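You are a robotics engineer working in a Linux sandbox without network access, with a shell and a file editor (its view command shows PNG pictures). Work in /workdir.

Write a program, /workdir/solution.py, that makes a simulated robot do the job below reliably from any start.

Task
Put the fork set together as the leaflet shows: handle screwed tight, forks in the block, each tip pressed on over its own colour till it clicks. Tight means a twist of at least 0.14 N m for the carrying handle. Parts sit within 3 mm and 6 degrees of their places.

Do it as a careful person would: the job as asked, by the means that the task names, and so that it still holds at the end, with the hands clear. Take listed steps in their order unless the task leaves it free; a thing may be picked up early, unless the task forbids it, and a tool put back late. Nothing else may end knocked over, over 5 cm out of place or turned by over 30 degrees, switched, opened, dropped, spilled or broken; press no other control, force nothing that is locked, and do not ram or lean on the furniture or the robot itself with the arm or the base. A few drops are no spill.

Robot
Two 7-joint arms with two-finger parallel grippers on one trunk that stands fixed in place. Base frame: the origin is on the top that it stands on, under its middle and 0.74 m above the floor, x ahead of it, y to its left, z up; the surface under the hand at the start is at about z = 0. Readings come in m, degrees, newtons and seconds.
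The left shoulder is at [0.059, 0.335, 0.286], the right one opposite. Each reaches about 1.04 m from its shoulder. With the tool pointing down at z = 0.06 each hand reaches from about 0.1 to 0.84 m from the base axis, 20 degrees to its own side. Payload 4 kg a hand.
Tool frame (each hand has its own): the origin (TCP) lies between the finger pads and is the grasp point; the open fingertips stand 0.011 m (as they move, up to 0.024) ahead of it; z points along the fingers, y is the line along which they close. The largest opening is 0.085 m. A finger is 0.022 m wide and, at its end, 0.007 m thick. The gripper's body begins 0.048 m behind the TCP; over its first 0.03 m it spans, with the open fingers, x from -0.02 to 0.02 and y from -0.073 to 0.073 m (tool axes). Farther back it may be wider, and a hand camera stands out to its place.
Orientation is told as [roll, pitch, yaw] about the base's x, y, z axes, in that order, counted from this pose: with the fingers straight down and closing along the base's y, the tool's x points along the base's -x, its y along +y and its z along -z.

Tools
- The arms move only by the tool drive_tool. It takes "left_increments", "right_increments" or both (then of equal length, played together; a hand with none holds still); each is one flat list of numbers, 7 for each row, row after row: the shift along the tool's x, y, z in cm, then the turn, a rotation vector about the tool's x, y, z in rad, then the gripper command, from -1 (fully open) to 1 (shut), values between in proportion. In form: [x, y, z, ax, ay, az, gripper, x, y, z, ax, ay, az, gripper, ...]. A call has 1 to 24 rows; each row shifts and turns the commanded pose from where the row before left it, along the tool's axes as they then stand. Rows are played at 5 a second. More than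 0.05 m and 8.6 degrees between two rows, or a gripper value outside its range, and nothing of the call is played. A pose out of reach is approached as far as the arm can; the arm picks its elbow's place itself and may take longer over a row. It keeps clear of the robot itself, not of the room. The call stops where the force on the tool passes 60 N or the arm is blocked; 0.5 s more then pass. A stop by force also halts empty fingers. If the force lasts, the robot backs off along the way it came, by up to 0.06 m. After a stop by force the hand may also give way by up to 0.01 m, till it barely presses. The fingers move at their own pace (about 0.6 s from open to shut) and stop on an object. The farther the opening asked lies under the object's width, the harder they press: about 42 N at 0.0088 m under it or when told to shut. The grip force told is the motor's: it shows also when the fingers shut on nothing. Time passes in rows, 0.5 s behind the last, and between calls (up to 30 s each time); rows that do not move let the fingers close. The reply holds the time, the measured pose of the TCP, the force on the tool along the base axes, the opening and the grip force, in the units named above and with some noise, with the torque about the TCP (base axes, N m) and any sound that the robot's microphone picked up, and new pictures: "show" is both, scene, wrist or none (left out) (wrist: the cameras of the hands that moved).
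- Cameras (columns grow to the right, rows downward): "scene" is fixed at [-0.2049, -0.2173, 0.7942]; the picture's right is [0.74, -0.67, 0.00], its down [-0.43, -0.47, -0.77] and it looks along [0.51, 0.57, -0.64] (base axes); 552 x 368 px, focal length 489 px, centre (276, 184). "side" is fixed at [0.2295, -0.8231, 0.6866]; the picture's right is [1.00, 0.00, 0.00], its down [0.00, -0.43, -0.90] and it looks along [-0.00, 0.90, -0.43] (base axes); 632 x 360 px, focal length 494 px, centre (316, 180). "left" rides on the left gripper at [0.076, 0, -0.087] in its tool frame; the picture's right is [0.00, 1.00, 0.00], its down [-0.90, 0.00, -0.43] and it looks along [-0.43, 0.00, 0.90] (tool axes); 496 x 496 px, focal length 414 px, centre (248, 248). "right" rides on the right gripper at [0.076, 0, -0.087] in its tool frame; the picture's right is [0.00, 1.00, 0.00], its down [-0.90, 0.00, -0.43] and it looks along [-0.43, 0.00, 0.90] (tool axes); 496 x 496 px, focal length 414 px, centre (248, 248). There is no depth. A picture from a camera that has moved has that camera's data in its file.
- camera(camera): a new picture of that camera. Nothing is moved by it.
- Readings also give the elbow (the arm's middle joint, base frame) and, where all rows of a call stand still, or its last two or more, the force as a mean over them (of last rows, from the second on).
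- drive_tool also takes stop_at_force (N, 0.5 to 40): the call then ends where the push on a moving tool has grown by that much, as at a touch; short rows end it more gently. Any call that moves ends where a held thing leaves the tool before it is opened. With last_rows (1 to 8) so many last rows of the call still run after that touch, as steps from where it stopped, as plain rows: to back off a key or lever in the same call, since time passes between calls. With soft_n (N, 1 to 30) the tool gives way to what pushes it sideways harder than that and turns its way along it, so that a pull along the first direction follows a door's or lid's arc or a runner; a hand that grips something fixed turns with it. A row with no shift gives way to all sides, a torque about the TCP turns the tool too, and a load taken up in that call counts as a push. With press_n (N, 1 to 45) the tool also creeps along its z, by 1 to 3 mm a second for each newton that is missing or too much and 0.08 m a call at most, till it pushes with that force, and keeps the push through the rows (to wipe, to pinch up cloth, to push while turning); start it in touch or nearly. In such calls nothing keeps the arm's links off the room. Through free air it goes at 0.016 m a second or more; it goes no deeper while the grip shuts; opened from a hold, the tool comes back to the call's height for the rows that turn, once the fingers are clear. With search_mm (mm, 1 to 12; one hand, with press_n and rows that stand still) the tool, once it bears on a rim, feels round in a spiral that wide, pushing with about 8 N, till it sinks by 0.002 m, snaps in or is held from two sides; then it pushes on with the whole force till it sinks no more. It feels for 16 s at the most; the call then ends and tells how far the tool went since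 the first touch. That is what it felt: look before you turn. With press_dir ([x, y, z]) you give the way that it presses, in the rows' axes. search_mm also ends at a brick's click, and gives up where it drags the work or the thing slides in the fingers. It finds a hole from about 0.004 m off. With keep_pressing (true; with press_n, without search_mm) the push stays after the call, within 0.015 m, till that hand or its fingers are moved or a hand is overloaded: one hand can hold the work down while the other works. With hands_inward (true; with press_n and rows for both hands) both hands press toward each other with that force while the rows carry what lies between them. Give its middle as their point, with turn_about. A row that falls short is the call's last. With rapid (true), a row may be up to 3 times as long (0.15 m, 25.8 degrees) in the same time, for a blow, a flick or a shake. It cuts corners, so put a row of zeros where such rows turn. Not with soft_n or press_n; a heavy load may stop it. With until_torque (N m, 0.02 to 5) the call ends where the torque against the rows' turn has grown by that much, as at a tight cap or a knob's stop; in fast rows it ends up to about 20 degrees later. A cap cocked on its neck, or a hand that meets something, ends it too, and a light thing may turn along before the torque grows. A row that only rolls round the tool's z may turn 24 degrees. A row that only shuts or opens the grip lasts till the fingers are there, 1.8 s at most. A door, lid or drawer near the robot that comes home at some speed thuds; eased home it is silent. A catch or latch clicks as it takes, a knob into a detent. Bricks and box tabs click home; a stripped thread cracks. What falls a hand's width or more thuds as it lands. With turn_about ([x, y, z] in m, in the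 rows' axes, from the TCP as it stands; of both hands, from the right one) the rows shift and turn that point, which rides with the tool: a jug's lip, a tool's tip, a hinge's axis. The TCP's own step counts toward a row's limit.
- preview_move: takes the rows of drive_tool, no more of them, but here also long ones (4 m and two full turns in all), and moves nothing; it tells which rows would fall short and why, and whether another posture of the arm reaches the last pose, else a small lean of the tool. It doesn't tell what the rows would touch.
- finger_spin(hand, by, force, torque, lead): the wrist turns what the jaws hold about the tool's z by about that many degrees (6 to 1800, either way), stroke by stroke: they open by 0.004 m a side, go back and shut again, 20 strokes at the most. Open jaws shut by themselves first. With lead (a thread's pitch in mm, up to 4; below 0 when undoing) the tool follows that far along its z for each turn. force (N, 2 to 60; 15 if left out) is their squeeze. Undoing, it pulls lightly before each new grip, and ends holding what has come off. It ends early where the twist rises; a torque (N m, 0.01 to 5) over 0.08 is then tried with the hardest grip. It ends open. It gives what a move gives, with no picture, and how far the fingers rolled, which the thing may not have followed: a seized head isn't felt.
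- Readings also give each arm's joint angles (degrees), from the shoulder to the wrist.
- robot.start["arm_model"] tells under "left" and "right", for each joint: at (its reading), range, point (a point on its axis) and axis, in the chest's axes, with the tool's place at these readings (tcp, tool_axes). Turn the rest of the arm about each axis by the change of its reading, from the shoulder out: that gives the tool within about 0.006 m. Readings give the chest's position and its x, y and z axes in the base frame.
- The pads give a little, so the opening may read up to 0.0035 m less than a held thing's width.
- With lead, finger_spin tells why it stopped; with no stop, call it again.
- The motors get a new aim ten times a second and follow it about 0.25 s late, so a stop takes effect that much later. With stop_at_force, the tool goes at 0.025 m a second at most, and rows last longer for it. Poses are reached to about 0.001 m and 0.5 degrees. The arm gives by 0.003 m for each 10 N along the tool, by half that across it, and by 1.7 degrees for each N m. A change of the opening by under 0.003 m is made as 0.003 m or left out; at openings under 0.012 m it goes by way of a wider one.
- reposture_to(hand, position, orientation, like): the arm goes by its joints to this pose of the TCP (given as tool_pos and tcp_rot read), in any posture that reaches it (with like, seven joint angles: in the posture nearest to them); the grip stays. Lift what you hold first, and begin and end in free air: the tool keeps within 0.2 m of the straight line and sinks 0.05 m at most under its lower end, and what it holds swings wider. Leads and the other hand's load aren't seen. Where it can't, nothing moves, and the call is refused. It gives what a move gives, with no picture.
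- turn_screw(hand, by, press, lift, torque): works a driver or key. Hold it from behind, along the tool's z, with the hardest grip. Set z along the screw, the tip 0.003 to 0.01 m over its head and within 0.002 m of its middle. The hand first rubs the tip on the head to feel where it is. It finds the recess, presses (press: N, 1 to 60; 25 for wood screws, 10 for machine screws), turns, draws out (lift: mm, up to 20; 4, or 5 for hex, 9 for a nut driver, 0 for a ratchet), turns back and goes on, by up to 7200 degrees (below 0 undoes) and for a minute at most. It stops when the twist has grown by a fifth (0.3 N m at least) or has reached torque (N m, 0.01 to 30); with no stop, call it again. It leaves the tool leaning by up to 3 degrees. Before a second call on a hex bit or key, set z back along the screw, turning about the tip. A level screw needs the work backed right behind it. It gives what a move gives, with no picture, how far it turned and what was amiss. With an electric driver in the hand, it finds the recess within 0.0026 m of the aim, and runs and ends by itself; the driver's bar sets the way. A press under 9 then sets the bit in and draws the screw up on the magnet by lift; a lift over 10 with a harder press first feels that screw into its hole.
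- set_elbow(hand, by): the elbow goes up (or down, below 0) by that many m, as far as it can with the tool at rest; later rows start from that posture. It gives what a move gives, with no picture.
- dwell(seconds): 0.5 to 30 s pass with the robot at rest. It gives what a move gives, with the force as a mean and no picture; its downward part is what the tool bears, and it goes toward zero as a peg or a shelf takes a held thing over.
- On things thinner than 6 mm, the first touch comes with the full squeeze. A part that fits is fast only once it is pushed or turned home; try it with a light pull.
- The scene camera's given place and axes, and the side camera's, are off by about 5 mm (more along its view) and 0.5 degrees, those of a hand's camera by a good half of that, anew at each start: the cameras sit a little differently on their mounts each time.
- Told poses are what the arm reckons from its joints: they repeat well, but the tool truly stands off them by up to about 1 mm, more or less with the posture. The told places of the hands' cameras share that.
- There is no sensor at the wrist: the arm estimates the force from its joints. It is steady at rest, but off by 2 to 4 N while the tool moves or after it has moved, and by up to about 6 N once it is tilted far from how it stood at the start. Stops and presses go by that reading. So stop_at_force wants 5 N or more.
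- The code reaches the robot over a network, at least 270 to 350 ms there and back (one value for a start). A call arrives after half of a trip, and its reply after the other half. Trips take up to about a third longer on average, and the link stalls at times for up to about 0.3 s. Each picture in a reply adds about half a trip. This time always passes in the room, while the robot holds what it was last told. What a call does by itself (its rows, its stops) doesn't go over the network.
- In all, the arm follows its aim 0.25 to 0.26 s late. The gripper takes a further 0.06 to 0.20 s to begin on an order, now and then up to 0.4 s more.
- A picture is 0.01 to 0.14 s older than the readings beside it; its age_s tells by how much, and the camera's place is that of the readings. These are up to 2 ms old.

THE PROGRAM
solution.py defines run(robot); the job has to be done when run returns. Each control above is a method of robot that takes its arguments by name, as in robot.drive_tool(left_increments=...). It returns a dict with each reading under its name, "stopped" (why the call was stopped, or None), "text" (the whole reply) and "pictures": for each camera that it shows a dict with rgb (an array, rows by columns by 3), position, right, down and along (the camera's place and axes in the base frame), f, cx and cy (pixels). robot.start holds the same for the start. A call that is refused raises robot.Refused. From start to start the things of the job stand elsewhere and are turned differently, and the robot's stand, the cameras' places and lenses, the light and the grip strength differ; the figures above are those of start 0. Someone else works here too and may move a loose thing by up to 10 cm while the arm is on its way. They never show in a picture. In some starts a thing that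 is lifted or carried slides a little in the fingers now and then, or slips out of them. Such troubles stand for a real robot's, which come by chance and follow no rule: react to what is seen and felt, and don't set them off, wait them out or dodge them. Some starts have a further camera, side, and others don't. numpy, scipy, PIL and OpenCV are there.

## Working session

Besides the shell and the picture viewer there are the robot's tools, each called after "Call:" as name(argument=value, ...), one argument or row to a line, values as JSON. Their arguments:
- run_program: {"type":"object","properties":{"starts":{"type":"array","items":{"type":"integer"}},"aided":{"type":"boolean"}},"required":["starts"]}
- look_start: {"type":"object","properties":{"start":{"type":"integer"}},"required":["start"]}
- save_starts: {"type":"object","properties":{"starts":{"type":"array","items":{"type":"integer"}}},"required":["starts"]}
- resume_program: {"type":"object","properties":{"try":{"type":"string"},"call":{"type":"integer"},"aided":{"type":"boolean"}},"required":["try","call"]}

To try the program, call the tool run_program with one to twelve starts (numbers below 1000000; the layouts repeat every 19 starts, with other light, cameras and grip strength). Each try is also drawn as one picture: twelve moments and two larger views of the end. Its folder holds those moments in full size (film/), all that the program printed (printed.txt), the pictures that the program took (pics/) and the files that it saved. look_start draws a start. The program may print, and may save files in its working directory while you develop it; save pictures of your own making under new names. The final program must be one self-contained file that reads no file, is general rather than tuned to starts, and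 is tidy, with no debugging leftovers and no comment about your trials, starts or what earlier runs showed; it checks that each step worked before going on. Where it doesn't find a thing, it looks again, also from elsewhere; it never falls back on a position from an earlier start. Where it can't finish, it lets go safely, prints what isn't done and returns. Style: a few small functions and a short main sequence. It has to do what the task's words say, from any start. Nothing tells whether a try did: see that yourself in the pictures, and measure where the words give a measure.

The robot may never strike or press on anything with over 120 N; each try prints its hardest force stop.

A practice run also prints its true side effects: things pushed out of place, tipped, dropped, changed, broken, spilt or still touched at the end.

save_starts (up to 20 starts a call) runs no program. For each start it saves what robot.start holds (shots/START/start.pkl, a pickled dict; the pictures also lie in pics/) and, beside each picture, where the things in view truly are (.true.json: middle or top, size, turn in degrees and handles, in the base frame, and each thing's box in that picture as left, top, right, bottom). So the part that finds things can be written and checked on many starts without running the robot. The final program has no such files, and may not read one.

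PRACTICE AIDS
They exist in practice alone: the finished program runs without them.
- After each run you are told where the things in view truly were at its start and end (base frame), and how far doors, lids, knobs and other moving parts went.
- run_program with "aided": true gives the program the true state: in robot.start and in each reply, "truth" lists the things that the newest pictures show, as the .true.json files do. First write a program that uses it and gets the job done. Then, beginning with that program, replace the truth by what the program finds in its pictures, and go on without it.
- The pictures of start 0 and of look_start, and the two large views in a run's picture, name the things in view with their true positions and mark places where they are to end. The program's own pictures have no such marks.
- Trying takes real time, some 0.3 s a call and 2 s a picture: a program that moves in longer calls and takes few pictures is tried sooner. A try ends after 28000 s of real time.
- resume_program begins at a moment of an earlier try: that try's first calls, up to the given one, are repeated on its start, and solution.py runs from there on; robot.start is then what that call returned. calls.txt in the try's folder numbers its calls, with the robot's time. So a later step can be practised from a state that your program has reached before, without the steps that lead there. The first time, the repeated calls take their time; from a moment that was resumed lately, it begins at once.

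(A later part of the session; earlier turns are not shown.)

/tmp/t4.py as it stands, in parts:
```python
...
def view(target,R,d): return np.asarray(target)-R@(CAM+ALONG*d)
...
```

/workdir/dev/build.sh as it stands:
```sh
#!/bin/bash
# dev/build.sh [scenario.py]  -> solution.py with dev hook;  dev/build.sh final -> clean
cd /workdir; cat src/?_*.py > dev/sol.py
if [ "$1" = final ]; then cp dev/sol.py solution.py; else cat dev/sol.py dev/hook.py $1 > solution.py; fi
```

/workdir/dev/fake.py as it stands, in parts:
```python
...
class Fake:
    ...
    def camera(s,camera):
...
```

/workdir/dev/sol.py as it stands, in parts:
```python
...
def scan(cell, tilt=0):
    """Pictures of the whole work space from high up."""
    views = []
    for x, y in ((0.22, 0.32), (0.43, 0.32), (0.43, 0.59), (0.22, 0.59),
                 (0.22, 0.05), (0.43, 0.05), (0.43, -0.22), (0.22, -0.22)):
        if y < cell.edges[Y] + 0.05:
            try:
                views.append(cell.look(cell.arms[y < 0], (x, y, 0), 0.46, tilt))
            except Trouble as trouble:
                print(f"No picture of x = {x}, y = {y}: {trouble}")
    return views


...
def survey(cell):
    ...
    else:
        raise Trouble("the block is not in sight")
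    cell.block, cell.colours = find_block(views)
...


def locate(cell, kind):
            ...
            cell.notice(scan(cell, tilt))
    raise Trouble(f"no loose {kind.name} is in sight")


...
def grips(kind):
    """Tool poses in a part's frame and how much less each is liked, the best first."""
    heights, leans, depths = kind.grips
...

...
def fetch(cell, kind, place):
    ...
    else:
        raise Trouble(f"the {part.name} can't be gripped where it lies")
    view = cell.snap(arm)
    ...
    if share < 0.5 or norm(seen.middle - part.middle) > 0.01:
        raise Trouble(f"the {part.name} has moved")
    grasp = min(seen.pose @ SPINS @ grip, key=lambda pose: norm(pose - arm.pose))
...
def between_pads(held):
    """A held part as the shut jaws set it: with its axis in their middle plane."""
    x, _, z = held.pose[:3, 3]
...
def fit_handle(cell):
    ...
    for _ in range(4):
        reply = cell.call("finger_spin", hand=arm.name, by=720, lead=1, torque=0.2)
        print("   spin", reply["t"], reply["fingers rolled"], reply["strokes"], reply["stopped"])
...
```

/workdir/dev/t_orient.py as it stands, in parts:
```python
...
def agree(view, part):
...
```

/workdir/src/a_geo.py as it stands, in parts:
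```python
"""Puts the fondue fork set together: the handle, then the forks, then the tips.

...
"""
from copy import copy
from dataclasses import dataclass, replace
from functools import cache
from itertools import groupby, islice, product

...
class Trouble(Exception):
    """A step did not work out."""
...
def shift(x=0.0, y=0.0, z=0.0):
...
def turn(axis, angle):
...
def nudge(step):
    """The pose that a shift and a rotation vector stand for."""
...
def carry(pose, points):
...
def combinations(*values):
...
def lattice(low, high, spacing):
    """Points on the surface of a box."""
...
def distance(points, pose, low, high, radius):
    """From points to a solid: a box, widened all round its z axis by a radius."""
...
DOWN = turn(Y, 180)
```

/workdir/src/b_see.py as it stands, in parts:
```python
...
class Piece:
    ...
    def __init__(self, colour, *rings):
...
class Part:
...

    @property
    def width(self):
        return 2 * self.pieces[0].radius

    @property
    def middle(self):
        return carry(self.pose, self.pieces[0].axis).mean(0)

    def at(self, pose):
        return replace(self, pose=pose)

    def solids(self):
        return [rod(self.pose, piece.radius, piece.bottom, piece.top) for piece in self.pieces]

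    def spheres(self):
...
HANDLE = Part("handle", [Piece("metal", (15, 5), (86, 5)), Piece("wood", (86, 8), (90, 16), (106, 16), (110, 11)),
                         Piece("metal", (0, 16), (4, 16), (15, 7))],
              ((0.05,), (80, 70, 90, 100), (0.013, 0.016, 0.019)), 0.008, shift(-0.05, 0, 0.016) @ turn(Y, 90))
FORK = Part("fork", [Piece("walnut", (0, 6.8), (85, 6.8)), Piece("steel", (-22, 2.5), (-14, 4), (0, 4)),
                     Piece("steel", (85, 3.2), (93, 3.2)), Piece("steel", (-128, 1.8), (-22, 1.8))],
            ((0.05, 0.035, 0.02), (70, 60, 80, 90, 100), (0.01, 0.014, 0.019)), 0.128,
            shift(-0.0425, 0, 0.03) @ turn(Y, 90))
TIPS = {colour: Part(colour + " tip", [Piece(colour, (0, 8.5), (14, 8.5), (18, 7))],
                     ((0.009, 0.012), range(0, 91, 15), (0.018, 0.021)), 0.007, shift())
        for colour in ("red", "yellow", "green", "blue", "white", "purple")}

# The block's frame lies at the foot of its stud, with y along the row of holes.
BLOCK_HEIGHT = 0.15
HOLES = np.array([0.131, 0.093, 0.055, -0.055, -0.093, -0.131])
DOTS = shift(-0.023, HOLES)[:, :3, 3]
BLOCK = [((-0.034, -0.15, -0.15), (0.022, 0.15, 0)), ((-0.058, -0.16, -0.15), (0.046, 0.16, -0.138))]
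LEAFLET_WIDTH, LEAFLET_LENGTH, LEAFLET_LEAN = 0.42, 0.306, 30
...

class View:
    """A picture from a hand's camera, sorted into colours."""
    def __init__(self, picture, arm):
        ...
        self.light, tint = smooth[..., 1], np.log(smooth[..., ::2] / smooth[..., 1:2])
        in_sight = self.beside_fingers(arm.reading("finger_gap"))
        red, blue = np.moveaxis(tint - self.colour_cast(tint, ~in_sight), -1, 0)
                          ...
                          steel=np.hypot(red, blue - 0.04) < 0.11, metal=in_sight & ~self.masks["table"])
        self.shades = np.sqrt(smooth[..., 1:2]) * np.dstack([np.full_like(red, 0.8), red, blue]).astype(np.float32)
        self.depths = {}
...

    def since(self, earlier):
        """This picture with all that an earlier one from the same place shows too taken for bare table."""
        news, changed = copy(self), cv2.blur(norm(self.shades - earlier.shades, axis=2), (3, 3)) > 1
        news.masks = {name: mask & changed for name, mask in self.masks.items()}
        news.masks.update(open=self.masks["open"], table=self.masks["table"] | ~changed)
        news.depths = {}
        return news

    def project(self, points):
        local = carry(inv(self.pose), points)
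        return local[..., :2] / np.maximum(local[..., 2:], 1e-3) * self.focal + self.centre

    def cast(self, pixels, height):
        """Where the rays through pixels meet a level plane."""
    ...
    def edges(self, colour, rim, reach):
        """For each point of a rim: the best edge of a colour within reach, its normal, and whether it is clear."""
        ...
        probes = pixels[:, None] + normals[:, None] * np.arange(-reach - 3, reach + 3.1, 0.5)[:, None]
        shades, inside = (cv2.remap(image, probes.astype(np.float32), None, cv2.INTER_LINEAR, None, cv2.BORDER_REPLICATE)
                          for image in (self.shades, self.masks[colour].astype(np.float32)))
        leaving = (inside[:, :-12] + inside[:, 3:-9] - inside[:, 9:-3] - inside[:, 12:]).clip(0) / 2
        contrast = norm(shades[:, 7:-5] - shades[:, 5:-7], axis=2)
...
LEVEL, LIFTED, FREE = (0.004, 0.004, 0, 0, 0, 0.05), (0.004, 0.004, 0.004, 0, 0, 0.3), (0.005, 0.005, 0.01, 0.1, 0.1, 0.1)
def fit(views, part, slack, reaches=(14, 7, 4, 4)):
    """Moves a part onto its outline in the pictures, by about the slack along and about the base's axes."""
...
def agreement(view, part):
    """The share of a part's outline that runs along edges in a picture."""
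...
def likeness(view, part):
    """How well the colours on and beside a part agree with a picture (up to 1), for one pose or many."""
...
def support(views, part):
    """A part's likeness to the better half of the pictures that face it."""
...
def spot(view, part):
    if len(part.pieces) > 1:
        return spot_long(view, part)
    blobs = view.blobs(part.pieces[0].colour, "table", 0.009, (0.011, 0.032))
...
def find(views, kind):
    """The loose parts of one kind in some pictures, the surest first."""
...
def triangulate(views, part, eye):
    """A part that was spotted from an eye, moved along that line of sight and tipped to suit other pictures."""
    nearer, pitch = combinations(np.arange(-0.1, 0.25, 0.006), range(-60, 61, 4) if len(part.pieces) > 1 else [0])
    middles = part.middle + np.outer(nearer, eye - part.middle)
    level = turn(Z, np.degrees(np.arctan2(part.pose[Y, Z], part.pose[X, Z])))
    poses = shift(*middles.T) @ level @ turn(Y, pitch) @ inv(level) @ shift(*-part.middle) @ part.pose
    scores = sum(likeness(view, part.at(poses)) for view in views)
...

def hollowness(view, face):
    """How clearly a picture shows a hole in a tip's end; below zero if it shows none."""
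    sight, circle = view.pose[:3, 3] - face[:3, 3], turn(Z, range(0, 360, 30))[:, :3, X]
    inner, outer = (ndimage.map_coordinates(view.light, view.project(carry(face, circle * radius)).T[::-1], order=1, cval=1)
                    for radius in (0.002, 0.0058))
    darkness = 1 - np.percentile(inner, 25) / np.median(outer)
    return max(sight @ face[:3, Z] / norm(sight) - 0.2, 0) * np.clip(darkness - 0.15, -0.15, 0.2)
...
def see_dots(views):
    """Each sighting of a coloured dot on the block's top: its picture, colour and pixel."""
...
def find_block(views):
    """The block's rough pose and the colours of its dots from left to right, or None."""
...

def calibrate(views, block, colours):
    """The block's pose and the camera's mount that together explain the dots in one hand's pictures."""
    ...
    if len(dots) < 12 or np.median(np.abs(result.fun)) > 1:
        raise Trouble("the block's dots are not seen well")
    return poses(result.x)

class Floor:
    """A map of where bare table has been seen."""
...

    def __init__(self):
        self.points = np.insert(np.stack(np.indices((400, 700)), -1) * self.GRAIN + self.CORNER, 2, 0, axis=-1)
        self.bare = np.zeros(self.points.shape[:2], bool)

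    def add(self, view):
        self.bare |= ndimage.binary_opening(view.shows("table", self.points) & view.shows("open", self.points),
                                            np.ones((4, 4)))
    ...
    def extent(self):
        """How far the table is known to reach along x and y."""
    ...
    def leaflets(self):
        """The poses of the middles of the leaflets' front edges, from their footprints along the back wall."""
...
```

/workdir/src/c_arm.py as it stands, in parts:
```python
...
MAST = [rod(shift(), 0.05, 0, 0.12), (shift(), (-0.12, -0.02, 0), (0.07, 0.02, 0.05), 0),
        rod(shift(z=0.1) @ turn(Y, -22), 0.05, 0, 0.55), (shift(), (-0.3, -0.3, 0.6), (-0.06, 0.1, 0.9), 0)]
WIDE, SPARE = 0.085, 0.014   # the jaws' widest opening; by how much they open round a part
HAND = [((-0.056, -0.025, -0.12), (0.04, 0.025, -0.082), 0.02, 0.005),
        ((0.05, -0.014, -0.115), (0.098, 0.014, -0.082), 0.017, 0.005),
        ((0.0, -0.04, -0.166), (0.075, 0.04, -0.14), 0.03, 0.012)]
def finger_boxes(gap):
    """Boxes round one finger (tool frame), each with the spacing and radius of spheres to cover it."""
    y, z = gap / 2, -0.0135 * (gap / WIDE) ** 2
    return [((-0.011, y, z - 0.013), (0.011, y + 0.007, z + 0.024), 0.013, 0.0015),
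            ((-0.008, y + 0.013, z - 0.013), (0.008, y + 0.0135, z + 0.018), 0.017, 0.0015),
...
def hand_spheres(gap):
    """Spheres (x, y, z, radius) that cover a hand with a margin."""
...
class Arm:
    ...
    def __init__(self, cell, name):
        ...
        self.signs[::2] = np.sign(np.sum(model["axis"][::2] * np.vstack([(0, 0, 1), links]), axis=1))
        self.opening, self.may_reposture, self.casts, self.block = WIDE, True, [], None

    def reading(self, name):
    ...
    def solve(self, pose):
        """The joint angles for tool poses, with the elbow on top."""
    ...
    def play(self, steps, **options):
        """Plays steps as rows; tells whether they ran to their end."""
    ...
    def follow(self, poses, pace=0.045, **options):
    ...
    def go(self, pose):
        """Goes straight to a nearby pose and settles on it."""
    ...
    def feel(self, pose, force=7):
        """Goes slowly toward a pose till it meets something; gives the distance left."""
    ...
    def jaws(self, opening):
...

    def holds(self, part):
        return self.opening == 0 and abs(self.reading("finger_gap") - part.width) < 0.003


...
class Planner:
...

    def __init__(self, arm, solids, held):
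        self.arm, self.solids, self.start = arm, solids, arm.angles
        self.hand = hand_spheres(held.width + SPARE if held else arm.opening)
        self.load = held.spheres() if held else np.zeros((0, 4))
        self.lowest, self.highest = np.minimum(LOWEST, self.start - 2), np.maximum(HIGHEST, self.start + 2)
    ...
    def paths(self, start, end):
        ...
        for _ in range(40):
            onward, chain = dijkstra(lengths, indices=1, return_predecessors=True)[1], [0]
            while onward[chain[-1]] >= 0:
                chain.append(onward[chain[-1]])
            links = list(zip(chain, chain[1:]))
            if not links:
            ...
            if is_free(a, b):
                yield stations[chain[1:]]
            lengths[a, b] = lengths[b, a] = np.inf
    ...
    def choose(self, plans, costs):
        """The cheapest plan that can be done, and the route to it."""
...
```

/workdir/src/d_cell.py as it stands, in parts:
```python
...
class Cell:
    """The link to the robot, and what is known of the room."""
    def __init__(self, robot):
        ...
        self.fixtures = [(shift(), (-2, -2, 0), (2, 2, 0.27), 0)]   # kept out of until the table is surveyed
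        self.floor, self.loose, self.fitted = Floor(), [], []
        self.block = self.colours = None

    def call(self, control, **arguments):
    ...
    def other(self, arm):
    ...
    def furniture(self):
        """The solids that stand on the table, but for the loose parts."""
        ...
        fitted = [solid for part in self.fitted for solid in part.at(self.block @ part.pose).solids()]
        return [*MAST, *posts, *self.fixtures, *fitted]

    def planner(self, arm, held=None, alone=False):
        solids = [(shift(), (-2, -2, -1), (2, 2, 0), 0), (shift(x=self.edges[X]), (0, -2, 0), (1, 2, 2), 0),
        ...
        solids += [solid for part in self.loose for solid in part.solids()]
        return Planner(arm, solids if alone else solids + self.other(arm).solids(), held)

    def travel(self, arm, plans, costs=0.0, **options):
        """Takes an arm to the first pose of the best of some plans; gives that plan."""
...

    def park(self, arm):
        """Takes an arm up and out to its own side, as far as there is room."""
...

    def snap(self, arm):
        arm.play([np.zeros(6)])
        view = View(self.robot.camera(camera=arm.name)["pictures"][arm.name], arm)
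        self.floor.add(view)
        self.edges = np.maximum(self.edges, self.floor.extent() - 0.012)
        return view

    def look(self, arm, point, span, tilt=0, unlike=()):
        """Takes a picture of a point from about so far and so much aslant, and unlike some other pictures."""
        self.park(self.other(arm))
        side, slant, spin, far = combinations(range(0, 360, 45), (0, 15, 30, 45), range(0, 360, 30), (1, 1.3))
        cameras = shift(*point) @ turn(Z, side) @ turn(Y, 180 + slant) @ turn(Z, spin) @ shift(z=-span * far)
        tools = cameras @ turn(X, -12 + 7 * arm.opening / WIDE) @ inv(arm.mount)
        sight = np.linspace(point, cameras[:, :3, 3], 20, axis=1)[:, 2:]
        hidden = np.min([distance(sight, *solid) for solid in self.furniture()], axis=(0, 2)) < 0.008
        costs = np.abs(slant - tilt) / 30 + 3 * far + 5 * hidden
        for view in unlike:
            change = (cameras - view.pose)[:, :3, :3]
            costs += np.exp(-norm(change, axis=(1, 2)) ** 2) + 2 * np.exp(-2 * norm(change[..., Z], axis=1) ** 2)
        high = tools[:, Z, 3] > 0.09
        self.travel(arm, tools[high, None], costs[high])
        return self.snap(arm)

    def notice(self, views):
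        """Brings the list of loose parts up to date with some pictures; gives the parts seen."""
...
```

View /workdir/view/a.jpg

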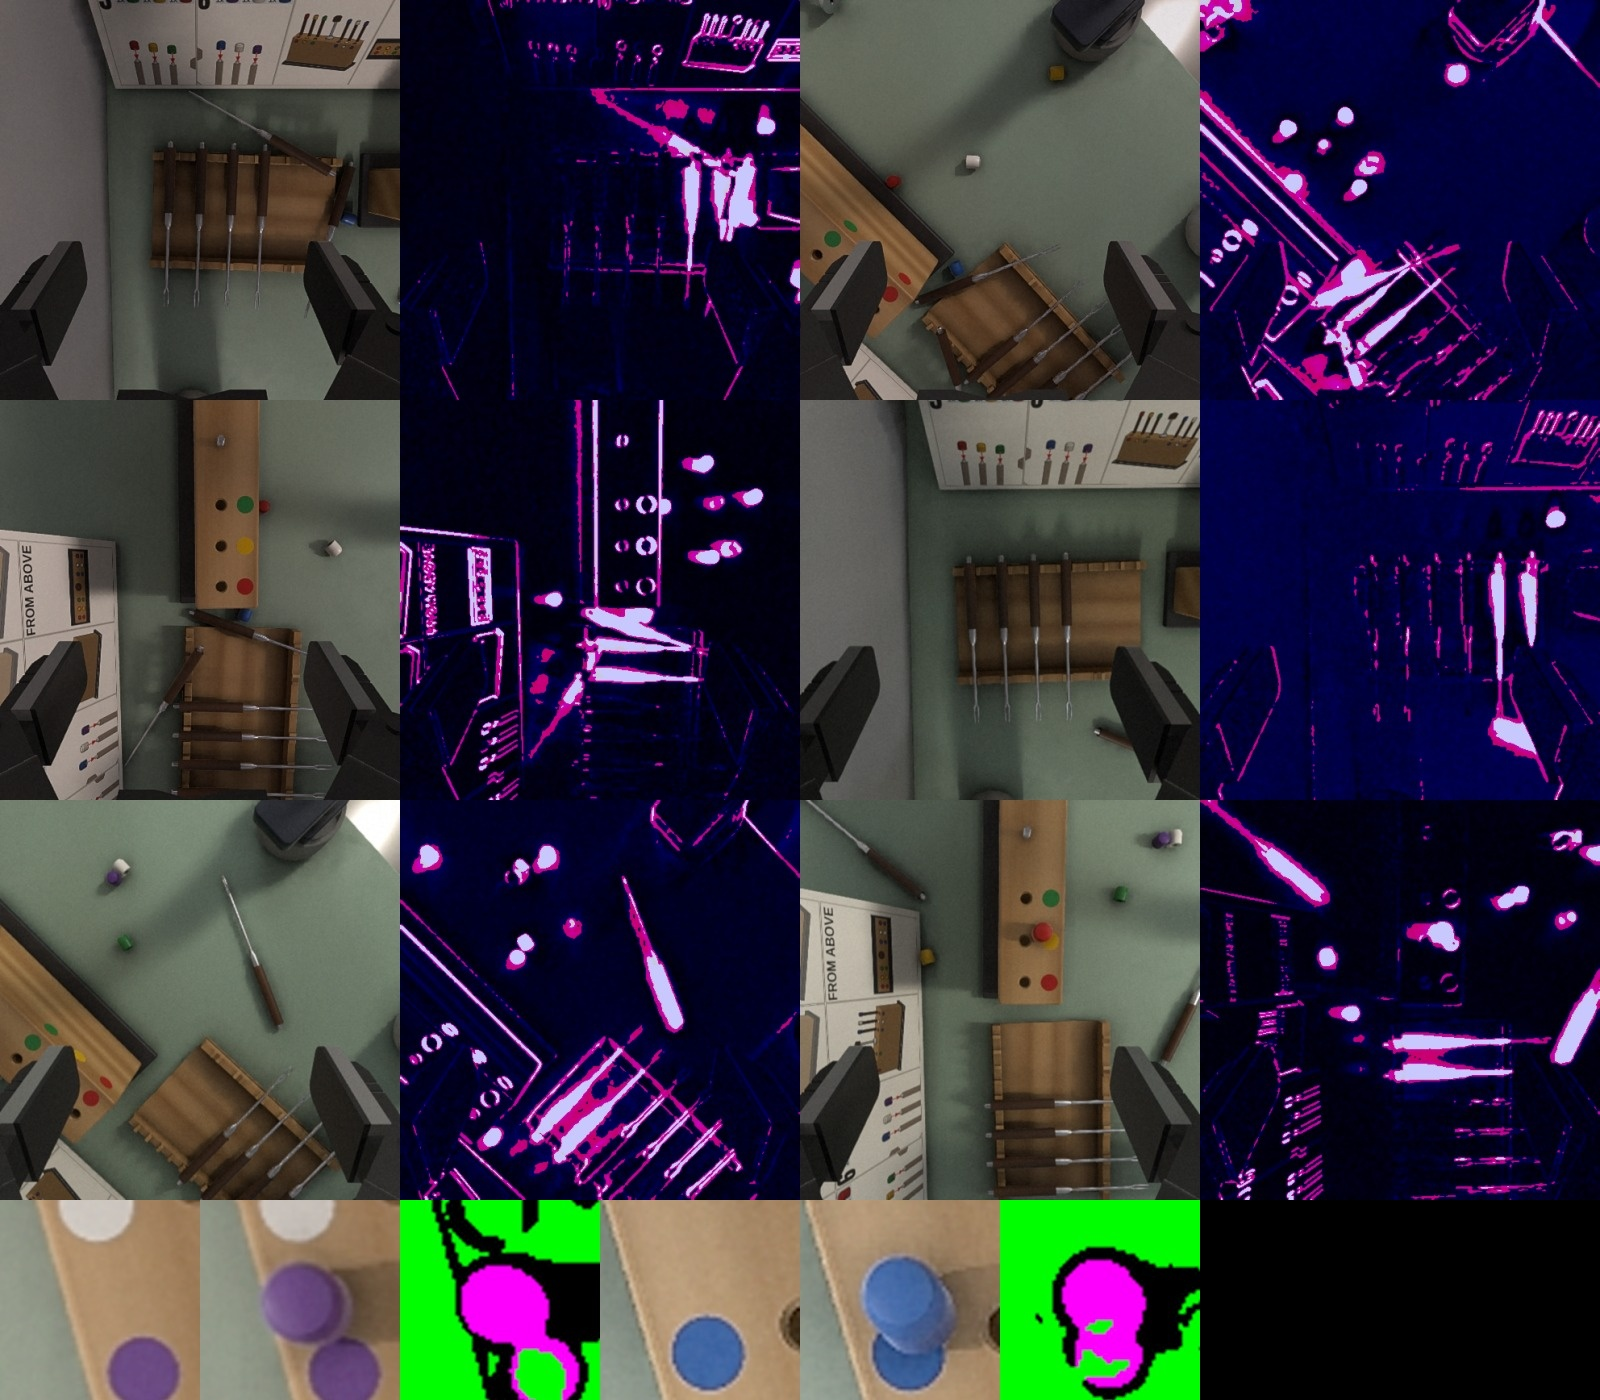

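```bash
cd /workdir && python - <<'E'
s=open('src/b_see.py').read()
a=s.index('    def since(self'); b=s.index('    def project(self')
s=s[:a]+'''    def since(self, earlier):
        """What is new since an earlier picture from the same place, as if it lay on bare table."""
        pixels = np.moveaxis(np.indices(self.light.shape)[::-1], 0, -1)
        before = sample(earlier.shades, earlier.project(self.cast(pixels, 0)))
        before *= np.median(self.shades[..., 0] / before[..., 0])
        changed = ndimage.binary_opening(norm(self.shades - before, axis=2) > 1.1, np.ones((4, 4)))
        news = copy(self)
        news.masks, news.depths = {name: mask & changed for name, mask in self.masks.items()}, {}
        news.masks.update(open=self.masks["open"], table=self.masks["open"], steel=self.masks["steel"])
        return news

'''+s[b:]
s=s.replace('''class View:''','''def sample(image, pixels):
    return cv2.remap(np.float32(image), np.float32(pixels), None, cv2.INTER_LINEAR, borderMode=cv2.BORDER_REPLICATE)


class View:''')
a=s.index('        shades, inside = (cv2.remap'); b=s.index('        leaving = ')
s=s[:a]+'''        shades, inside = sample(self.shades, probes), sample(self.masks[colour], probes)
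'''+s[b:]
a=s.index('    inner, outer = (ndimage.map_coordinates(view.light'); b=s.index('    darkness = ')
s=s[:a]+'''    inner, outer = sample(view.light, view.project(carry(face, [0.002 * circle, 0.0058 * circle])))
'''+s[b:]
s=s.replace("np.dstack([np.full_like(red, 0.8), red, blue]).astype(np.float32)","np.dstack([np.full_like(red, 0.8), red, blue]).astype(np.float32)")
open('src/b_see.py','w').write(s)
E
dev/build.sh; python dev/t_search.py | cut -c1-120
```

```text
120 dipping  -+-+ [-1.  1.  0.] [0.3 0.4 0.9] yaw -4 tilt 85.6/85.0 sup 0.89 ag 0.78 0.1
120 white fo ++ [-1. -1. -2.] [-0.6 -0.3 -0.4] yaw 38 tilt 0.0/0.0 sup 1.00 ag 0.78 0.2
120 yellow f + [-1. -1.  2.] [-0.4 -0.   0. ] yaw 2 tilt 90.0/90.0 sup 1.00 ag 0.54 0.2
120 blue for +++ [ 2. -0.  5.] [0.  0.5 0.4] yaw -0 tilt 90.0/90.0 sup 1.00 ag 0.71 0.2
120 carrying -----+-------------------------- [-3. -2.  4.] [-0.8 -0.1  0.1] yaw -0 tilt 89.0/90.0 sup 1.00 ag 0.48 0.1
120 dipping  +-+- [-0.  0.  0.] [0.1 0.6 0.3] yaw -0 tilt 90.5/90.0 sup 0.96 ag 0.66 0.1
120 purple f ++++ [ 2. -2.  6.] [-0.1 -0.5  0.9] yaw -24 tilt 180.0/180.0 sup 1.00 ag 0.69 0.2
120 green fo ++++ [ 1. -2.  2.] [ 2.1  0.5 -0.7] yaw -2 tilt 90.0/90.0 sup 1.00 ag 0.47 0.2
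121 red fork + [-1.  1. -1.] [-0.4  0.3  0.5] yaw 1 tilt 90.0/90.0 sup 1.00 ag 0.66 0.2
121 green fo ++ [-0.  0. -3.] [-0.9  0.  -0.2] yaw 1 tilt 90.0/90.0 sup 1.00 ag 0.62 0.2
121 dipping  --+-- [ 1. -1.  1.] [-0.   0.2 -0.5] yaw 0 tilt 90.1/90.0 sup 0.96 ag 0.64 0.1
121 white fo +-- [-2. -1.  5.] [-0.4  0.1  0.2] yaw 0 tilt 90.0/90.0 sup 1.00 ag 0.66 0.2
121 blue for ++ [-1. -0.  1.] [-0.7  0.5 -0.5] yaw -0 tilt 90.0/93.0 sup 1.00 ag 0.77 0.2
121 yellow f ++-- [-1. -0. -1.] [-1.  -0.7 -0.7] yaw -2 tilt 90.0/90.0 sup 1.00 ag 0.49 0.2
121 dipping  ++-++ [-3. -1.  1.] [-0.2  0.2 -0.5] yaw 0 tilt 90.6/90.0 sup 0.93 ag 0.52 0.1
121 purple f ++++ [-1.  1. -1.] [-1.  -0.2 -0.4] yaw -1 tilt 90.0/90.0 sup 1.00 ag 0.66 0.2
123 white fo + [-1.  1.  5.] [-0.9  0.7  0.9] yaw 2 tilt 90.0/90.0 sup 1.00 ag 0.62 0.2
123 green fo ++++ [-0. -0.  6.] [0.2 0.4 1.3] yaw -35 tilt 180.0/180.0 sup 1.00 ag 0.71 0.2
123 blue for + [ 1.  1. -1.] [0.7 0.3 0.8] yaw 1 tilt 90.0/90.0 sup 1.00 ag 0.67 0.2
123 purple f + [ 1. -1.  1.] [0.8 0.1 0.3] yaw -2 tilt 0.0/0.0 sup 1.00 ag 0.61 0.2
123 dipping  ++ [ 2. -5.  3.] [ 0.4 -0.9  0.3] yaw -0 tilt 90.7/90.0 sup 0.86 ag 0.42 0.1
123 carrying -+-------------------------------------------- [ 1. -3.  4.] [-0.3 -0.2 -0.4] yaw -1 tilt 89.5/90.0 sup 1.0
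123 dipping  --  0.0
124 green fo ++ [2. 1. 7.] [-0.4  0.7  2.6] yaw -0 tilt 90.0/90.0 sup 1.00 ag 0.56 0.2
124 carrying ---+--------+---------------------------- [ 2. -2. 11.] [1.4 2.9 6.2] yaw -1 tilt 92.8/90.0 sup 1.00 ag 0.2
124 purple f + [ 2. -3.  4.] [-1.3 -0.5  1.1] yaw -37 tilt 0.0/0.0 sup 0.95 ag 0.42 0.2
124 yellow f + [-1.  2.  2.] [-1.2  1.1  0.3] yaw -2 tilt 90.0/90.0 sup 1.00 ag 0.58 0.2
124 white fo +++ [ 0. -1.  5.] [-0.3 -0.3  1. ] yaw 1 tilt 90.0/90.0 sup 1.00 ag 0.68 0.2
124 blue for ++++ [-2.  1.  5.] [-0.2  0.6  0.7] yaw 1 tilt 90.0/90.0 sup 0.95 ag 0.53 0.2
124 dipping  +++-+-- [-3.  2.  5.] [ 0.3 -0.1  2.3] yaw 10 tilt 100.9/100.0 sup 0.90 ag 0.59 0.1
124 dipping  -----++ [ 5. 13.  1.] [ 0.8  2.5 -0.7] yaw 38 tilt 78.5/78.0 sup 0.90 ag 0.54 0.1
127 carrying --------+-------------------------------------- [-3.  0.  4.] [-0.9 -0.2 -0.4] yaw -0 tilt 90.1/90.0 sup 1.
127 white fo ++++ [-2.  1.  2.] [ 1.1  0.3 -0.2] yaw -1 tilt 90.0/90.0 sup 0.95 ag 0.63 0.2
127 dipping  ++-- [ 2. -2.  3.] [ 2.3 -0.7 -1.3] yaw -0 tilt 90.0/90.0 sup 0.95 ag 0.68 0.1
127 blue for + [ 1. -3.  3.] [ 0.9 -1.4 -1.2] yaw 27 tilt 0.0/0.0 sup 0.98 ag 0.57 0.2
127 green fo ++++ [-1.  0. -4.] [ 1.3  0.5 -0.7] yaw 2 tilt 90.0/90.0 sup 1.00 ag 0.67 0.2
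127 yellow f + [-4.  0.  7.] [-0.9 -1.   0.5] yaw 2 tilt 90.0/89.0 sup 0.95 ag 0.55 0.2
127 dipping  --++ [-3. -2.  2.] [ 0.4 -0.7  0.6] yaw 0 tilt 89.9/90.0 sup 0.96 ag 0.47 0.1
```

```bash
cd /workdir && cp -r src /tmp/src_old && cat > src/e_job.py <<'E'


# ---------------------------------------------------------------- finding things

def scan(cell, tilt):
    """Pictures of the whole work space from high up."""
    views = []
    for y, x in product((0.32, 0.59, 0.05, -0.22, -0.49), (0.22, 0.46)):
        if y < cell.edges[Y] + 0.05:
            with suppress(Trouble):
                views.append(cell.look(cell.arms[y < 0], (x, y, 0), 0.46, tilt))
                cell.floor.add(views[-1])
                cell.edges = np.maximum(cell.edges, cell.floor.extent() - 0.012)
    return views


def close_ups(cell, arm, point, span, tilts):
    """Pictures of a point from different sides."""
    views = []
    for tilt in tilts:
        views.append(cell.look(arm, point, span, tilt, unlike=views))
    return views


def survey(cell):
    """Finds the block, the leaflets and the loose parts."""
    for tilt in (0, 15, 30):
        cell.views += scan(cell, tilt)
        if find_block(cell.views):
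            break
    else:
        raise Trouble("the block is not in sight")
    cell.block, cell.colours = find_block(cell.views)
    for arm in cell.arms[::-1]:
        for _ in range(3):
            cell.views += close_ups(cell, arm, cell.block[:3, 3], 0.31, (0, 30, 30))
            if calibrate(arm, cell.views, cell.block, cell.colours):
                break
        else:
            raise Trouble("the block's dots are not seen well")
    cell.block, cell.floor = arm.block, Floor(cell.views)
    cell.fixtures = []
    for foot, side in product(cell.floor.leaflets(), (0, 1)):
        ridge = foot @ turn(Y, LEAFLET_LEAN) @ shift(z=LEAFLET_LENGTH) @ turn(Y, -side * LEAFLET_LEAN)
        cell.fixtures.append((ridge, (0, -LEAFLET_WIDTH / 2, -LEAFLET_LENGTH), (0.05, LEAFLET_WIDTH / 2, 0), 0))
    for kind in (HANDLE, FORK, *TIPS.values()):
        cell.loose += find(cell.views, kind)[:len(HOLES) if kind is FORK else 1]


def review(cell):
    """Takes the survey's pictures again, follows the block and forgets the parts that are gone."""
    views = [cell.shoot(view.arm, view.tool[None]) for view in cell.views]
    rough, _ = find_block(views) or (cell.block, None)
    for arm in cell.arms:
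        if calibrate(arm, views, rough, cell.colours):
            cell.block = arm.block
    cell.loose = [part for part in cell.loose if support(views, part) > 0.45]
    return views


def examine(cell, view, part):
    """A part that a picture seems to show, as it proves to lie when seen from close by; None if it isn't one."""
    eye = view.pose[:3, 3]
    sight = np.linspace(eye, part.middle, 100)
    on_block = sight[distance(sight, cell.block, *BLOCK[0], 0) == 0]
    if len(on_block):
        part = part.at(shift(*on_block[0] - part.middle) @ part.pose)
    with suppress(Trouble):
        views = close_ups(cell, view.arm, part.middle, *((0.3, [30] * 4) if part.is_long else (0.22, [45] * 4)))
        part = (settle if part.is_long else orient)(views, triangulate(views, part, eye))
        if support(views, part) > 0.5 and np.mean([agreement(view, part) for view in views]) > 0.3:
            return part
    return None


def search(cell, kind, views):
    """A loose part of a kind: first among what is new in some pictures, then on the table, also from other sides."""
    news = [view.since(earlier) for view, earlier in zip(views, cell.views)]
    for pictures in chain([news, views], (scan(cell, tilt) for tilt in (15, 30))):
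        sightings = [(view, part) for view in pictures for part in spot(view, kind)]
        for sighting in sorted(sightings, key=lambda sighting: -support(pictures, sighting[1]))[:3]:
            part = examine(cell, *sighting)
            if part and (pictures is news or part.middle[Z] < kind.middle[Z] + 0.004):
                return part
    raise Trouble(f"no loose {kind.name} is in sight")


def laid_out(cell, kind):
    """The loose part of a kind that lies farthest to the right."""
    parts = [part for part in cell.loose if part.name == kind.name]
    if not parts:
        raise Trouble(f"no loose {kind.name} has been seen")
    return min(parts, key=lambda part: part.middle[Y])


# ---------------------------------------------------------------- taking and placing

SPINS = turn(Z, np.arange(0, 360, 10))


def grips(part):
    """Tool poses in a part's frame and how much less each is liked, the best first."""
    heights, leans, depths = part.grips
    height, lean, side, depth = combinations(heights, leans, (1, -1), depths)
    costs = np.abs(height - heights[0]) * 60 + np.abs(lean - leans[0]) / 60 + (depth - depths[0]) * 60
    poses = shift(z=height) @ turn(Y, lean * side) @ DOWN @ shift(z=-depth)
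    return [(costs[k], poses[k]) for k in np.argsort(costs) if lean[k] or side[k] > 0]


def taking(grasps):
    return np.stack([grasps @ shift(z=-0.06), grasps, shift(z=0.02) @ grasps @ shift(z=-0.02)], 1)


def placing(seats, lead):
    return np.stack([shift(z=lead + 0.014) @ seats, seats, seats @ shift(z=-0.05)], 1)


def fingertips(grasps, part):
    points = lattice(*finger_boxes(part.width + SPARE)[0][:2], 0.004)
    return carry(grasps, np.vstack([points, points * (1, -1, 1)]))


def clutter(cell, part, grasps):
    """How much the fingertips would come down on something other than bare table, or where they were stopped before."""
    points = fingertips(grasps, part)
    lowest = np.where(cell.floor.room(points) > 0, 1, points[..., Z]).min(1)
    snagged = sum(norm(points - snag, axis=2).min(1) < 0.006 for snag in cell.snags)
    return 2 * (lowest < 0.012) + 0.5 * (lowest < 0.032) + 2 * snagged


def options(cell, arm, part, place):
    """The grasps with which an arm can take a part, and set it in a place if one is given, and their costs."""
    planner, found, best = cell.planner(arm, alone=True), [], np.inf
    planner.hand = hand_spheres(part.width + SPARE)
    for cost, grip in grips(part):
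        grasps = part.pose @ SPINS @ grip
        grasps = grasps[(grasps[:, Z, Z] < -0.4) & (np.abs(grasps[:, Z, Y]) < 0.55) & (cost < best)]
        grasps = grasps[np.isfinite(planner.costs(taking(grasps)))]
        if len(grasps):
            first, second = (3, 3) if place is None else np.sort(
                planner.costs(placing(arm.block @ place @ SPINS @ grip, part.lead)))[:2]
            costs = cost + min(second, first + 1) + clutter(cell, part, grasps) + np.abs(grasps[:, Z, Y])
            found += zip(costs, grasps)
            best = min(best, np.min(costs + planner.costs(taking(grasps))))
    return best, [(cost, grasp) for cost, grasp in found if np.isfinite(cost)]


def reach_for(cell, part, place):
    """Takes a hand over a part: for a grip that leads to its place, or else for one that gets it into the open.

    Gives the arm, the grasp, the part as it is taken to be, and the place if the grip leads there.
    """
    anyhow = part if part.is_long else replace(part, grips=TIPPING_GRIPS, pose=shift(*part.middle) @ shift(z=-0.009))
    ways = [(*options(cell, arm, *aim), arm, aim) for arm, aim in product(cell.arms, [(part, place), (anyhow, None)])]
    for _, found, arm, aim in sorted(ways, key=lambda way: way[0] + 0.3 * way[2].parked):
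        if found:
            with suppress(Trouble):
                cell.park(cell.other(arm))
                costs, grasps = map(np.array, zip(*found))
                arm.opening = part.width + SPARE
                return arm, cell.travel(arm, taking(grasps), costs)[1], *aim
    raise Trouble(f"the {part.name} can't be gripped where it lies")


def pick_up(cell, part, place):
    """Picks up a part; gives the arm, and the place if the grip leads there."""
    cell.loose = [other for other in cell.loose if other.name != part.name or norm(other.middle - part.middle) > 0.02]
    arm, grasp, model, place = reach_for(cell, part, place)
    view = cell.snap(arm)
    seen = fit([view], part, LEVEL)
    if likeness(view, seen) + agreement(view, seen) < 0.45 or norm(seen.middle - part.middle) > 0.01:
        raise Trouble(f"the {part.name} has moved")
    correction = seen.pose @ inv(part.pose)
    _, grasp, lifted = taking(correction @ grasp[None])[0]
    arm.go(grasp @ shift(z=-0.03))
    if arm.feel(grasp, 9) > 0.005:
        cell.snags += list(carry(arm.pose, [(0, side * (arm.opening / 2 + 0.003), 0.02) for side in (1, -1)]))
        arm.go(grasp @ shift(z=-0.04))
        raise Trouble(f"something is in the way of the fingers at the {part.name}")
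    arm.jaws(0)
    arm.held = between_pads(model.at(inv(arm.pose) @ correction @ model.pose))
    arm.go(lifted)
    if abs(arm.reading("finger_gap") - part.width) > 0.003:
        raise Trouble(f"the {part.name} is not in the hand as it should be")
    return arm, place


def between_pads(held):
    """A held part as the shut jaws set it: with its axis in their middle plane."""
    x, _, z = held.pose[:3, 3]
    return held.at(shift(x, 0, z) @ turn(Y, np.degrees(np.arctan2(held.pose[X, Z], held.pose[Z, Z]))))


def lay_down(cell, arm):
    """Lays what a hand holds on a clear stretch of the table, on its side if the grip allows."""
    held = arm.held
    x, y, yaw, pitch = combinations(np.arange(0.16, 0.6, 0.04), np.arange(-0.36, 0.6, 0.04), range(0, 360, 30),
                                    (90, -90) if held.is_long else (90, -90, 0))
    rests = shift(x, y, 0.024) @ turn(Z, yaw) @ turn(Y, pitch) @ shift(z=-held.grips[0][0])
    room = cell.floor.room(carry(rests, np.vstack([piece.axis for piece in held.pieces]))).min(1)
    costs = 2 * (pitch == 0) + np.abs(y - cell.block[Y, 3] / 2) - 30 * np.minimum(room, 0.1)
    _, seat, _ = cell.travel(arm, placing(rests[room > 0.02] @ inv(held.pose), 0.02), costs[room > 0.02])
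    arm.feel(shift(z=-0.02) @ seat, 5)
    arm.release()


def insert(cell, arm, place):
    """Lowers what a hand holds into its place, feeling for the way in if it has slid, and lets go."""
    held = arm.held
    above, seat, _ = cell.travel(arm, placing(arm.block @ place @ SPINS @ inv(held.pose), held.lead))
    for swing in turn(Y, (0, 2, -2, 4, -4, 6, -6) if held.name == FORK.name else [0]):
        arm.go(above @ swing)
        arm.feel(shift(z=-0.008) @ seat @ swing)
        if held.name != FORK.name and arm.pose[Z, 3] - seat[Z, 3] > held.lead / 2:
            arm.play([np.zeros(6)] * 3, press_n=10, search_mm=7, press_dir=(-arm.pose[Z, :3]).tolist())
        arm.check_hold()
        if arm.pose[Z, 3] - seat[Z, 3] < held.lead / 2:
            return arm.release()
        arm.go(above @ swing)
    raise Trouble(f"the {held.name} does not go into its place")


def bring(cell, part, place):
    """Takes a part to its place."""
    arm, place = pick_up(cell, part, place)
    if place is None:
        raise Trouble(f"the {part.name} has to be laid down and gripped anew")
    insert(cell, arm, place)


def clear_hands(cell):
    """Puts down what the hands hold and takes them out of the way."""
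    for arm in sorted(cell.arms, key=lambda arm: arm.parked):
        with suppress(Trouble):
            arm.check_hold()
            if arm.held:
                lay_down(cell, arm)
        with suppress(Trouble):
            if not arm.held:
                cell.park(arm)
                arm.jaws(WIDE)


# ---------------------------------------------------------------- fastening

def over(cell, part, opening, heights):
    """Takes a hand straight over a part's place; gives the arm and its poses at some heights over the part's top."""
    plans = part.pose @ SPINS[:, None] @ shift(z=part.top + np.array(heights)) @ DOWN
    arm = min(cell.arms, key=lambda arm: cell.planner(arm, alone=True).costs(arm.block @ plans).min() + arm.parked)
    cell.park(cell.other(arm))
    arm.opening = opening
    return arm, cell.travel(arm, arm.block @ plans, np.abs(arm.solve(arm.block @ plans[:, 0])[:, 6]) / 400)


def touch(cell, part, forces=()):
    """Feels with shut fingers whether a part is in its place; if so, presses it harder and harder till it clicks."""
    arm, (above, near) = over(cell, part, 0, (FINGERTIP + 0.02, FINGERTIP + 0.005))
    arm.feel(shift(z=-0.013) @ near, 5)
    is_there = abs(arm.pose[Z, 3] - near[Z, 3] + 0.005) < 0.005
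    for force in forces:
        if is_there and "snap" not in cell.heard:
            arm.play([np.zeros(6)] * 8, press_n=force)
    arm.go(above)
    return is_there


def screw_tight(cell, handle):
    arm, (above, on) = over(cell, handle, 0.055, (0.046, 0.003))
    arm.go(on)
    for _ in range(4):
        stopped = cell.call("finger_spin", hand=arm.name, by=720, lead=1, torque=0.2)["stopped"]
        if stopped:
            break
    arm.jaws(0.055)
    arm.follow([shift(z=0.05) @ arm.pose])
    if "torque" not in str(stopped):
        raise Trouble("the handle has not come tight")


def check_seated(cell, fork):
    if not touch(cell, fork):
        raise Trouble("the fork does not stand in its hole")


def press_home(cell, tip):
    if not touch(cell, tip, (35, 45)) or "snap" not in cell.heard:
        raise Trouble(f"the {tip.name} has not clicked home")


# ---------------------------------------------------------------- the job

def steps(colours):
    """The leaflet's steps in their order: what each is called, its kind of part, its place and how it is fastened."""
    yield "the handle", HANDLE, shift(z=0.004), screw_tight
    for hole in (2, 1, 0, 3, 4, 5):
        yield f"the fork at the {colours[hole]} dot", FORK, shift(y=HOLES[hole]), check_seated
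    for y, colour in zip(HOLES, colours):
        yield f"the {colour} tip", TIPS[colour], shift(0, y, 0.086), press_home


def install(cell, kind, place, fasten):
    """Does one step; after a mishap it looks how things stand and tries again. Tells whether the step is done."""
    before, goal, cell.heard = cell.fitted, kind.at(place), ""
    for attempt in range(8):
        try:
            views = review(cell) if attempt else None
            if not views or not touch(cell, goal):
                cell.fitted = before
                bring(cell, search(cell, kind, views) if views else laid_out(cell, kind), place)
            cell.fitted = [*before, goal]
            fasten(cell, goal)
            return True
        except Trouble as trouble:
            print(f"Mishap: {trouble}.")
            clear_hands(cell)
            if any(arm.held for arm in cell.arms):
                break
    return False


def run(robot):
    cell = Cell(robot)
    try:
        survey(cell)
    except Trouble as trouble:
        print(f"Nothing is done: {trouble}.")
        return
    to_do = list(steps(cell.colours))
    while to_do and install(cell, *to_do[0][1:]):
        del to_do[0]
    clear_hands(cell)
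    print(f"Not done: {', '.join(step[0] for step in to_do)}." if to_do else "The fork set is put together.")
E
python - <<'E'
s=open('src/a_geo.py').read()
s=s.replace("from copy import copy","from contextlib import suppress\nfrom copy import copy").replace("import groupby,","import chain, groupby,")
open('src/a_geo.py','w').write(s)

s=open('src/b_see.py').read()
s=s.replace('''    @property
    def middle(self):''','''    @property
    def top(self):
        return max(piece.top for piece in self.pieces)

    @property
    def is_long(self):
        return len(self.pieces) > 1

    @property
    def heading(self):
        return turn(Z, np.degrees(np.arctan2(self.pose[Y, Z], self.pose[X, Z])))

    @property
    def middle(self):''')
s=s.replace('''
# The block's frame''','''TIPPING_GRIPS = (0.012,), (45, 30, 60, 15, 0), (0.018, 0.021)   # for a tip that is only to be turned over or moved

# The block's frame''')
s=s.replace("    if len(part.pieces) > 1:\n        return spot_long","    if part.is_long:\n        return spot_long")
s=s.replace("if len(part.pieces) > 1 else [0])","if part.is_long else [0])")
s=s.replace('''    level = turn(Z, np.degrees(np.arctan2(part.pose[Y, Z], part.pose[X, Z])))
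    poses = shift(*middles.T) @ level @ turn(Y, pitch) @ inv(level) @''','''    poses = shift(*middles.T) @ part.heading @ turn(Y, pitch) @ inv(part.heading) @''')
s=s.replace('''def hollowness(''','''def settle(views, part):
    """A long part as it lies in some close pictures: level on the table or on the rack, or else aslant."""
    aslant = fit(views, part, FREE)
    lying = shift(*aslant.middle[:2]) @ aslant.heading @ turn(Y, 90) @ shift(*-part.pieces[0].axis.mean(0))
    level = [fit(views, part.at(shift(z=height) @ lying), LEVEL)
             for height in (max(piece.radius for piece in part.pieces), FORK.middle[Z])]
    return max([*level, aslant], key=lambda guess: np.mean([agreement(view, guess) for view in views]) + 0.04 * (guess in level))


def hollowness(''')
a=s.index('def calibrate('); b=s.index('class Floor')
s=s[:a]+'''def calibrate(arm, views, block, colours):
    """Finds where a hand's pictures put the block, and the first time how its camera sits; tells whether they agree."""
    dots = see_dots([view for view in views if view.arm is arm])
    if len(dots) < 12:
        return False
    lens, tools, pixels = dots[0][0], np.array([dot[0].tool for dot in dots]), np.array([dot[2] for dot in dots])
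    points = np.array([[DOTS[colours.index(dot[1])]] for dot in dots])
    slack = np.array([[0.02, 0.02, 0.001, 0, 0, 0.1], [0.002, 0.002, 0.004, 0.005, 0.005, 0.005]])
    slack[1] *= arm.block is None

    def poses(step):
        return block @ nudge(step[:6] * slack[0]), arm.mount @ nudge(step[6:] * slack[1])

    def misses(step):
        pose, mount = poses(step)
        local = carry(inv(tools @ mount) @ pose, points)[:, 0]
        return np.r_[(local[:, :2] / local[:, 2:] * lens.focal + lens.centre - pixels).ravel(), 0.5 * step]

    result = least_squares(misses, least_squares(misses, np.zeros(12), loss="soft_l1").x, loss="cauchy")
    if np.median(np.abs(result.fun[:-12])) > 1.2:
        return False
    arm.block, arm.mount = poses(result.x)
    return True


'''+s[b:]
s=s.replace('''    def __init__(self):
        self.points = np.insert''','''    def __init__(self, views=()):
        self.points = np.insert''')
s=s.replace('''self.points.shape[:2], bool)
''','''self.points.shape[:2], bool)
        for view in views:
            self.add(view)
''')
s=s.replace('''                                            np.ones((4, 4)))

    def is_bare(self, points):
        cells = np.moveaxis((points[..., :2] - self.CORNER) / self.GRAIN, -1, 0)
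        return ndimage.map_coordinates(self.bare, cells, order=0)
''','''                                            np.ones((4, 4)))
        self.clear = cv2.distanceTransform(self.bare.astype(np.uint8), cv2.DIST_L2, 5) * self.GRAIN

    def room(self, points):
        """How far the table is bare round the spots under some points."""
        cells = np.moveaxis((points[..., :2] - self.CORNER) / self.GRAIN, -1, 0)
        return ndimage.map_coordinates(self.clear, cells, order=0)
''')
s=s.replace("        self.bare = np.zeros(self.points.shape[:2], bool)\n","        self.bare, self.clear = np.zeros(self.points.shape[:2], bool), None\n")
open('src/b_see.py','w').write(s)

s=open('src/c_arm.py').read()
s=s.replace('''WIDE, SPARE = 0.085, 0.014   # the jaws' widest opening; by how much they open round a part
''','''WIDE, SPARE = 0.085, 0.014   # the jaws' widest opening; by how much they open round a part
FINGERTIP = 0.024            # how far the shut fingers stand ahead of the tool's origin
''')
s=s.replace("z + 0.024), 0.013","z + FINGERTIP), 0.013")
s=s.replace("self.opening, self.may_reposture, self.casts, self.block = WIDE, True, [], None","self.opening, self.may_reposture, self.casts = WIDE, True, []\n        self.block = self.held = None   # the block as this arm sees it; the part in the hand, in the tool's frame")
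s=s.replace('''    def holds(self, part):
        return self.opening == 0 and abs(self.reading("finger_gap") - part.width) < 0.003
''','''    def check_hold(self):
        if self.held and self.reading("finger_gap") < 0.0015:
            lost, self.held = self.held, None
            raise Trouble(f"the {lost.name} has left the hand")

    def release(self):
        self.jaws(self.held.width + SPARE)
        self.held = None
        self.follow([self.pose @ shift(z=-0.05)], 0.02)
''')
s=s.replace('''    def __init__(self, arm, solids, held):''','''    def __init__(self, arm, solids):''')
s=s.replace("hand_spheres(held.width + SPARE if held else arm.opening)","hand_spheres(arm.held.width + SPARE if arm.held else arm.opening)")
s=s.replace("held.spheres() if held else","arm.held.spheres() if arm.held else")
s=s.replace("onward, chain = dijkstra","onward, stops = dijkstra").replace("while onward[chain[-1]] >= 0:\n                chain.append(onward[chain[-1]])","while onward[stops[-1]] >= 0:\n                stops.append(onward[stops[-1]])").replace("zip(chain, chain[1:])","zip(stops, stops[1:])").replace("stations[chain[1:]]","stations[stops[1:]]")
open('src/c_arm.py','w').write(s)

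s=open('src/d_cell.py').read()
s=s.replace('''        self.floor, self.loose, self.fitted = Floor(), [], []
''','''        self.floor, self.views, self.snags = Floor(), [], []
        self.loose, self.fitted = [], []   # parts, the fitted ones in the block's frame
''')
s=s.replace('''        return [*MAST, *posts, *self.fixtures, *fitted]''','''        return [*MAST, *posts, *self.fixtures, *fitted, *((self.block, *box, 0) for box in BLOCK if self.colours)]''')
s=s.replace("def planner(self, arm, held=None, alone=False)","def planner(self, arm, alone=False)").replace(".solids(), held)",".solids())")
a=s.index('    def travel('); b=s.index('    def park(')
s=s[:a]+'''    def travel(self, arm, plans, costs=0.0):
        """Takes an arm to the first pose of the best of some plans; gives that plan."""
        arm.parked = False
        for _ in range(3):
            plan, legs = self.planner(arm).choose(plans, costs)
            arrived = arm.run(legs)
            arm.check_hold()
            if arrived:
                return plan
        raise Trouble(f"the {arm.name} arm did not arrive")

'''+s[b:]
a=s.index('    def snap(')
s=s[:a]+'''    def snap(self, arm):
        arm.play([np.zeros(6)])
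        return View(self.robot.camera(camera=arm.name)["pictures"][arm.name], arm)

    def shoot(self, arm, tools, costs=0.0):
        """Takes a picture from the best of some tool poses."""
        self.park(self.other(arm))
        self.travel(arm, tools[:, None], costs)
        return self.snap(arm)

    def look(self, arm, point, span, tilt, unlike=()):
        """Takes a picture of a point from about so far and so much aslant, and unlike some other pictures."""
        side, slant, spin, far = combinations(range(0, 360, 45), (0, 15, 30, 45), range(0, 360, 30), (1, 1.3))
        cameras = shift(*point) @ turn(Z, side) @ turn(Y, 180 + slant) @ turn(Z, spin) @ shift(z=-span * far)
        tools = cameras @ turn(X, -5) @ inv(arm.mount)
        sight = np.linspace(point, cameras[:, :3, 3], 20, axis=1)[:, 2:]
        hidden = np.min([distance(sight, *solid) for solid in self.furniture()], axis=(0, 2)) < 0.008
        costs = np.abs(slant - tilt) / 30 + 3 * far + 5 * hidden
        for view in unlike:
            change = (cameras - view.pose)[:, :3, :3]
            costs += np.exp(-norm(change, axis=(1, 2)) ** 2) + 2 * np.exp(-2 * norm(change[..., Z], axis=1) ** 2)
        high = tools[:, Z, 3] > 0.09
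        return self.shoot(arm, tools[high], costs[high])
'''
open('src/d_cell.py','w').write(s)
E
```

```text
(no output)
```

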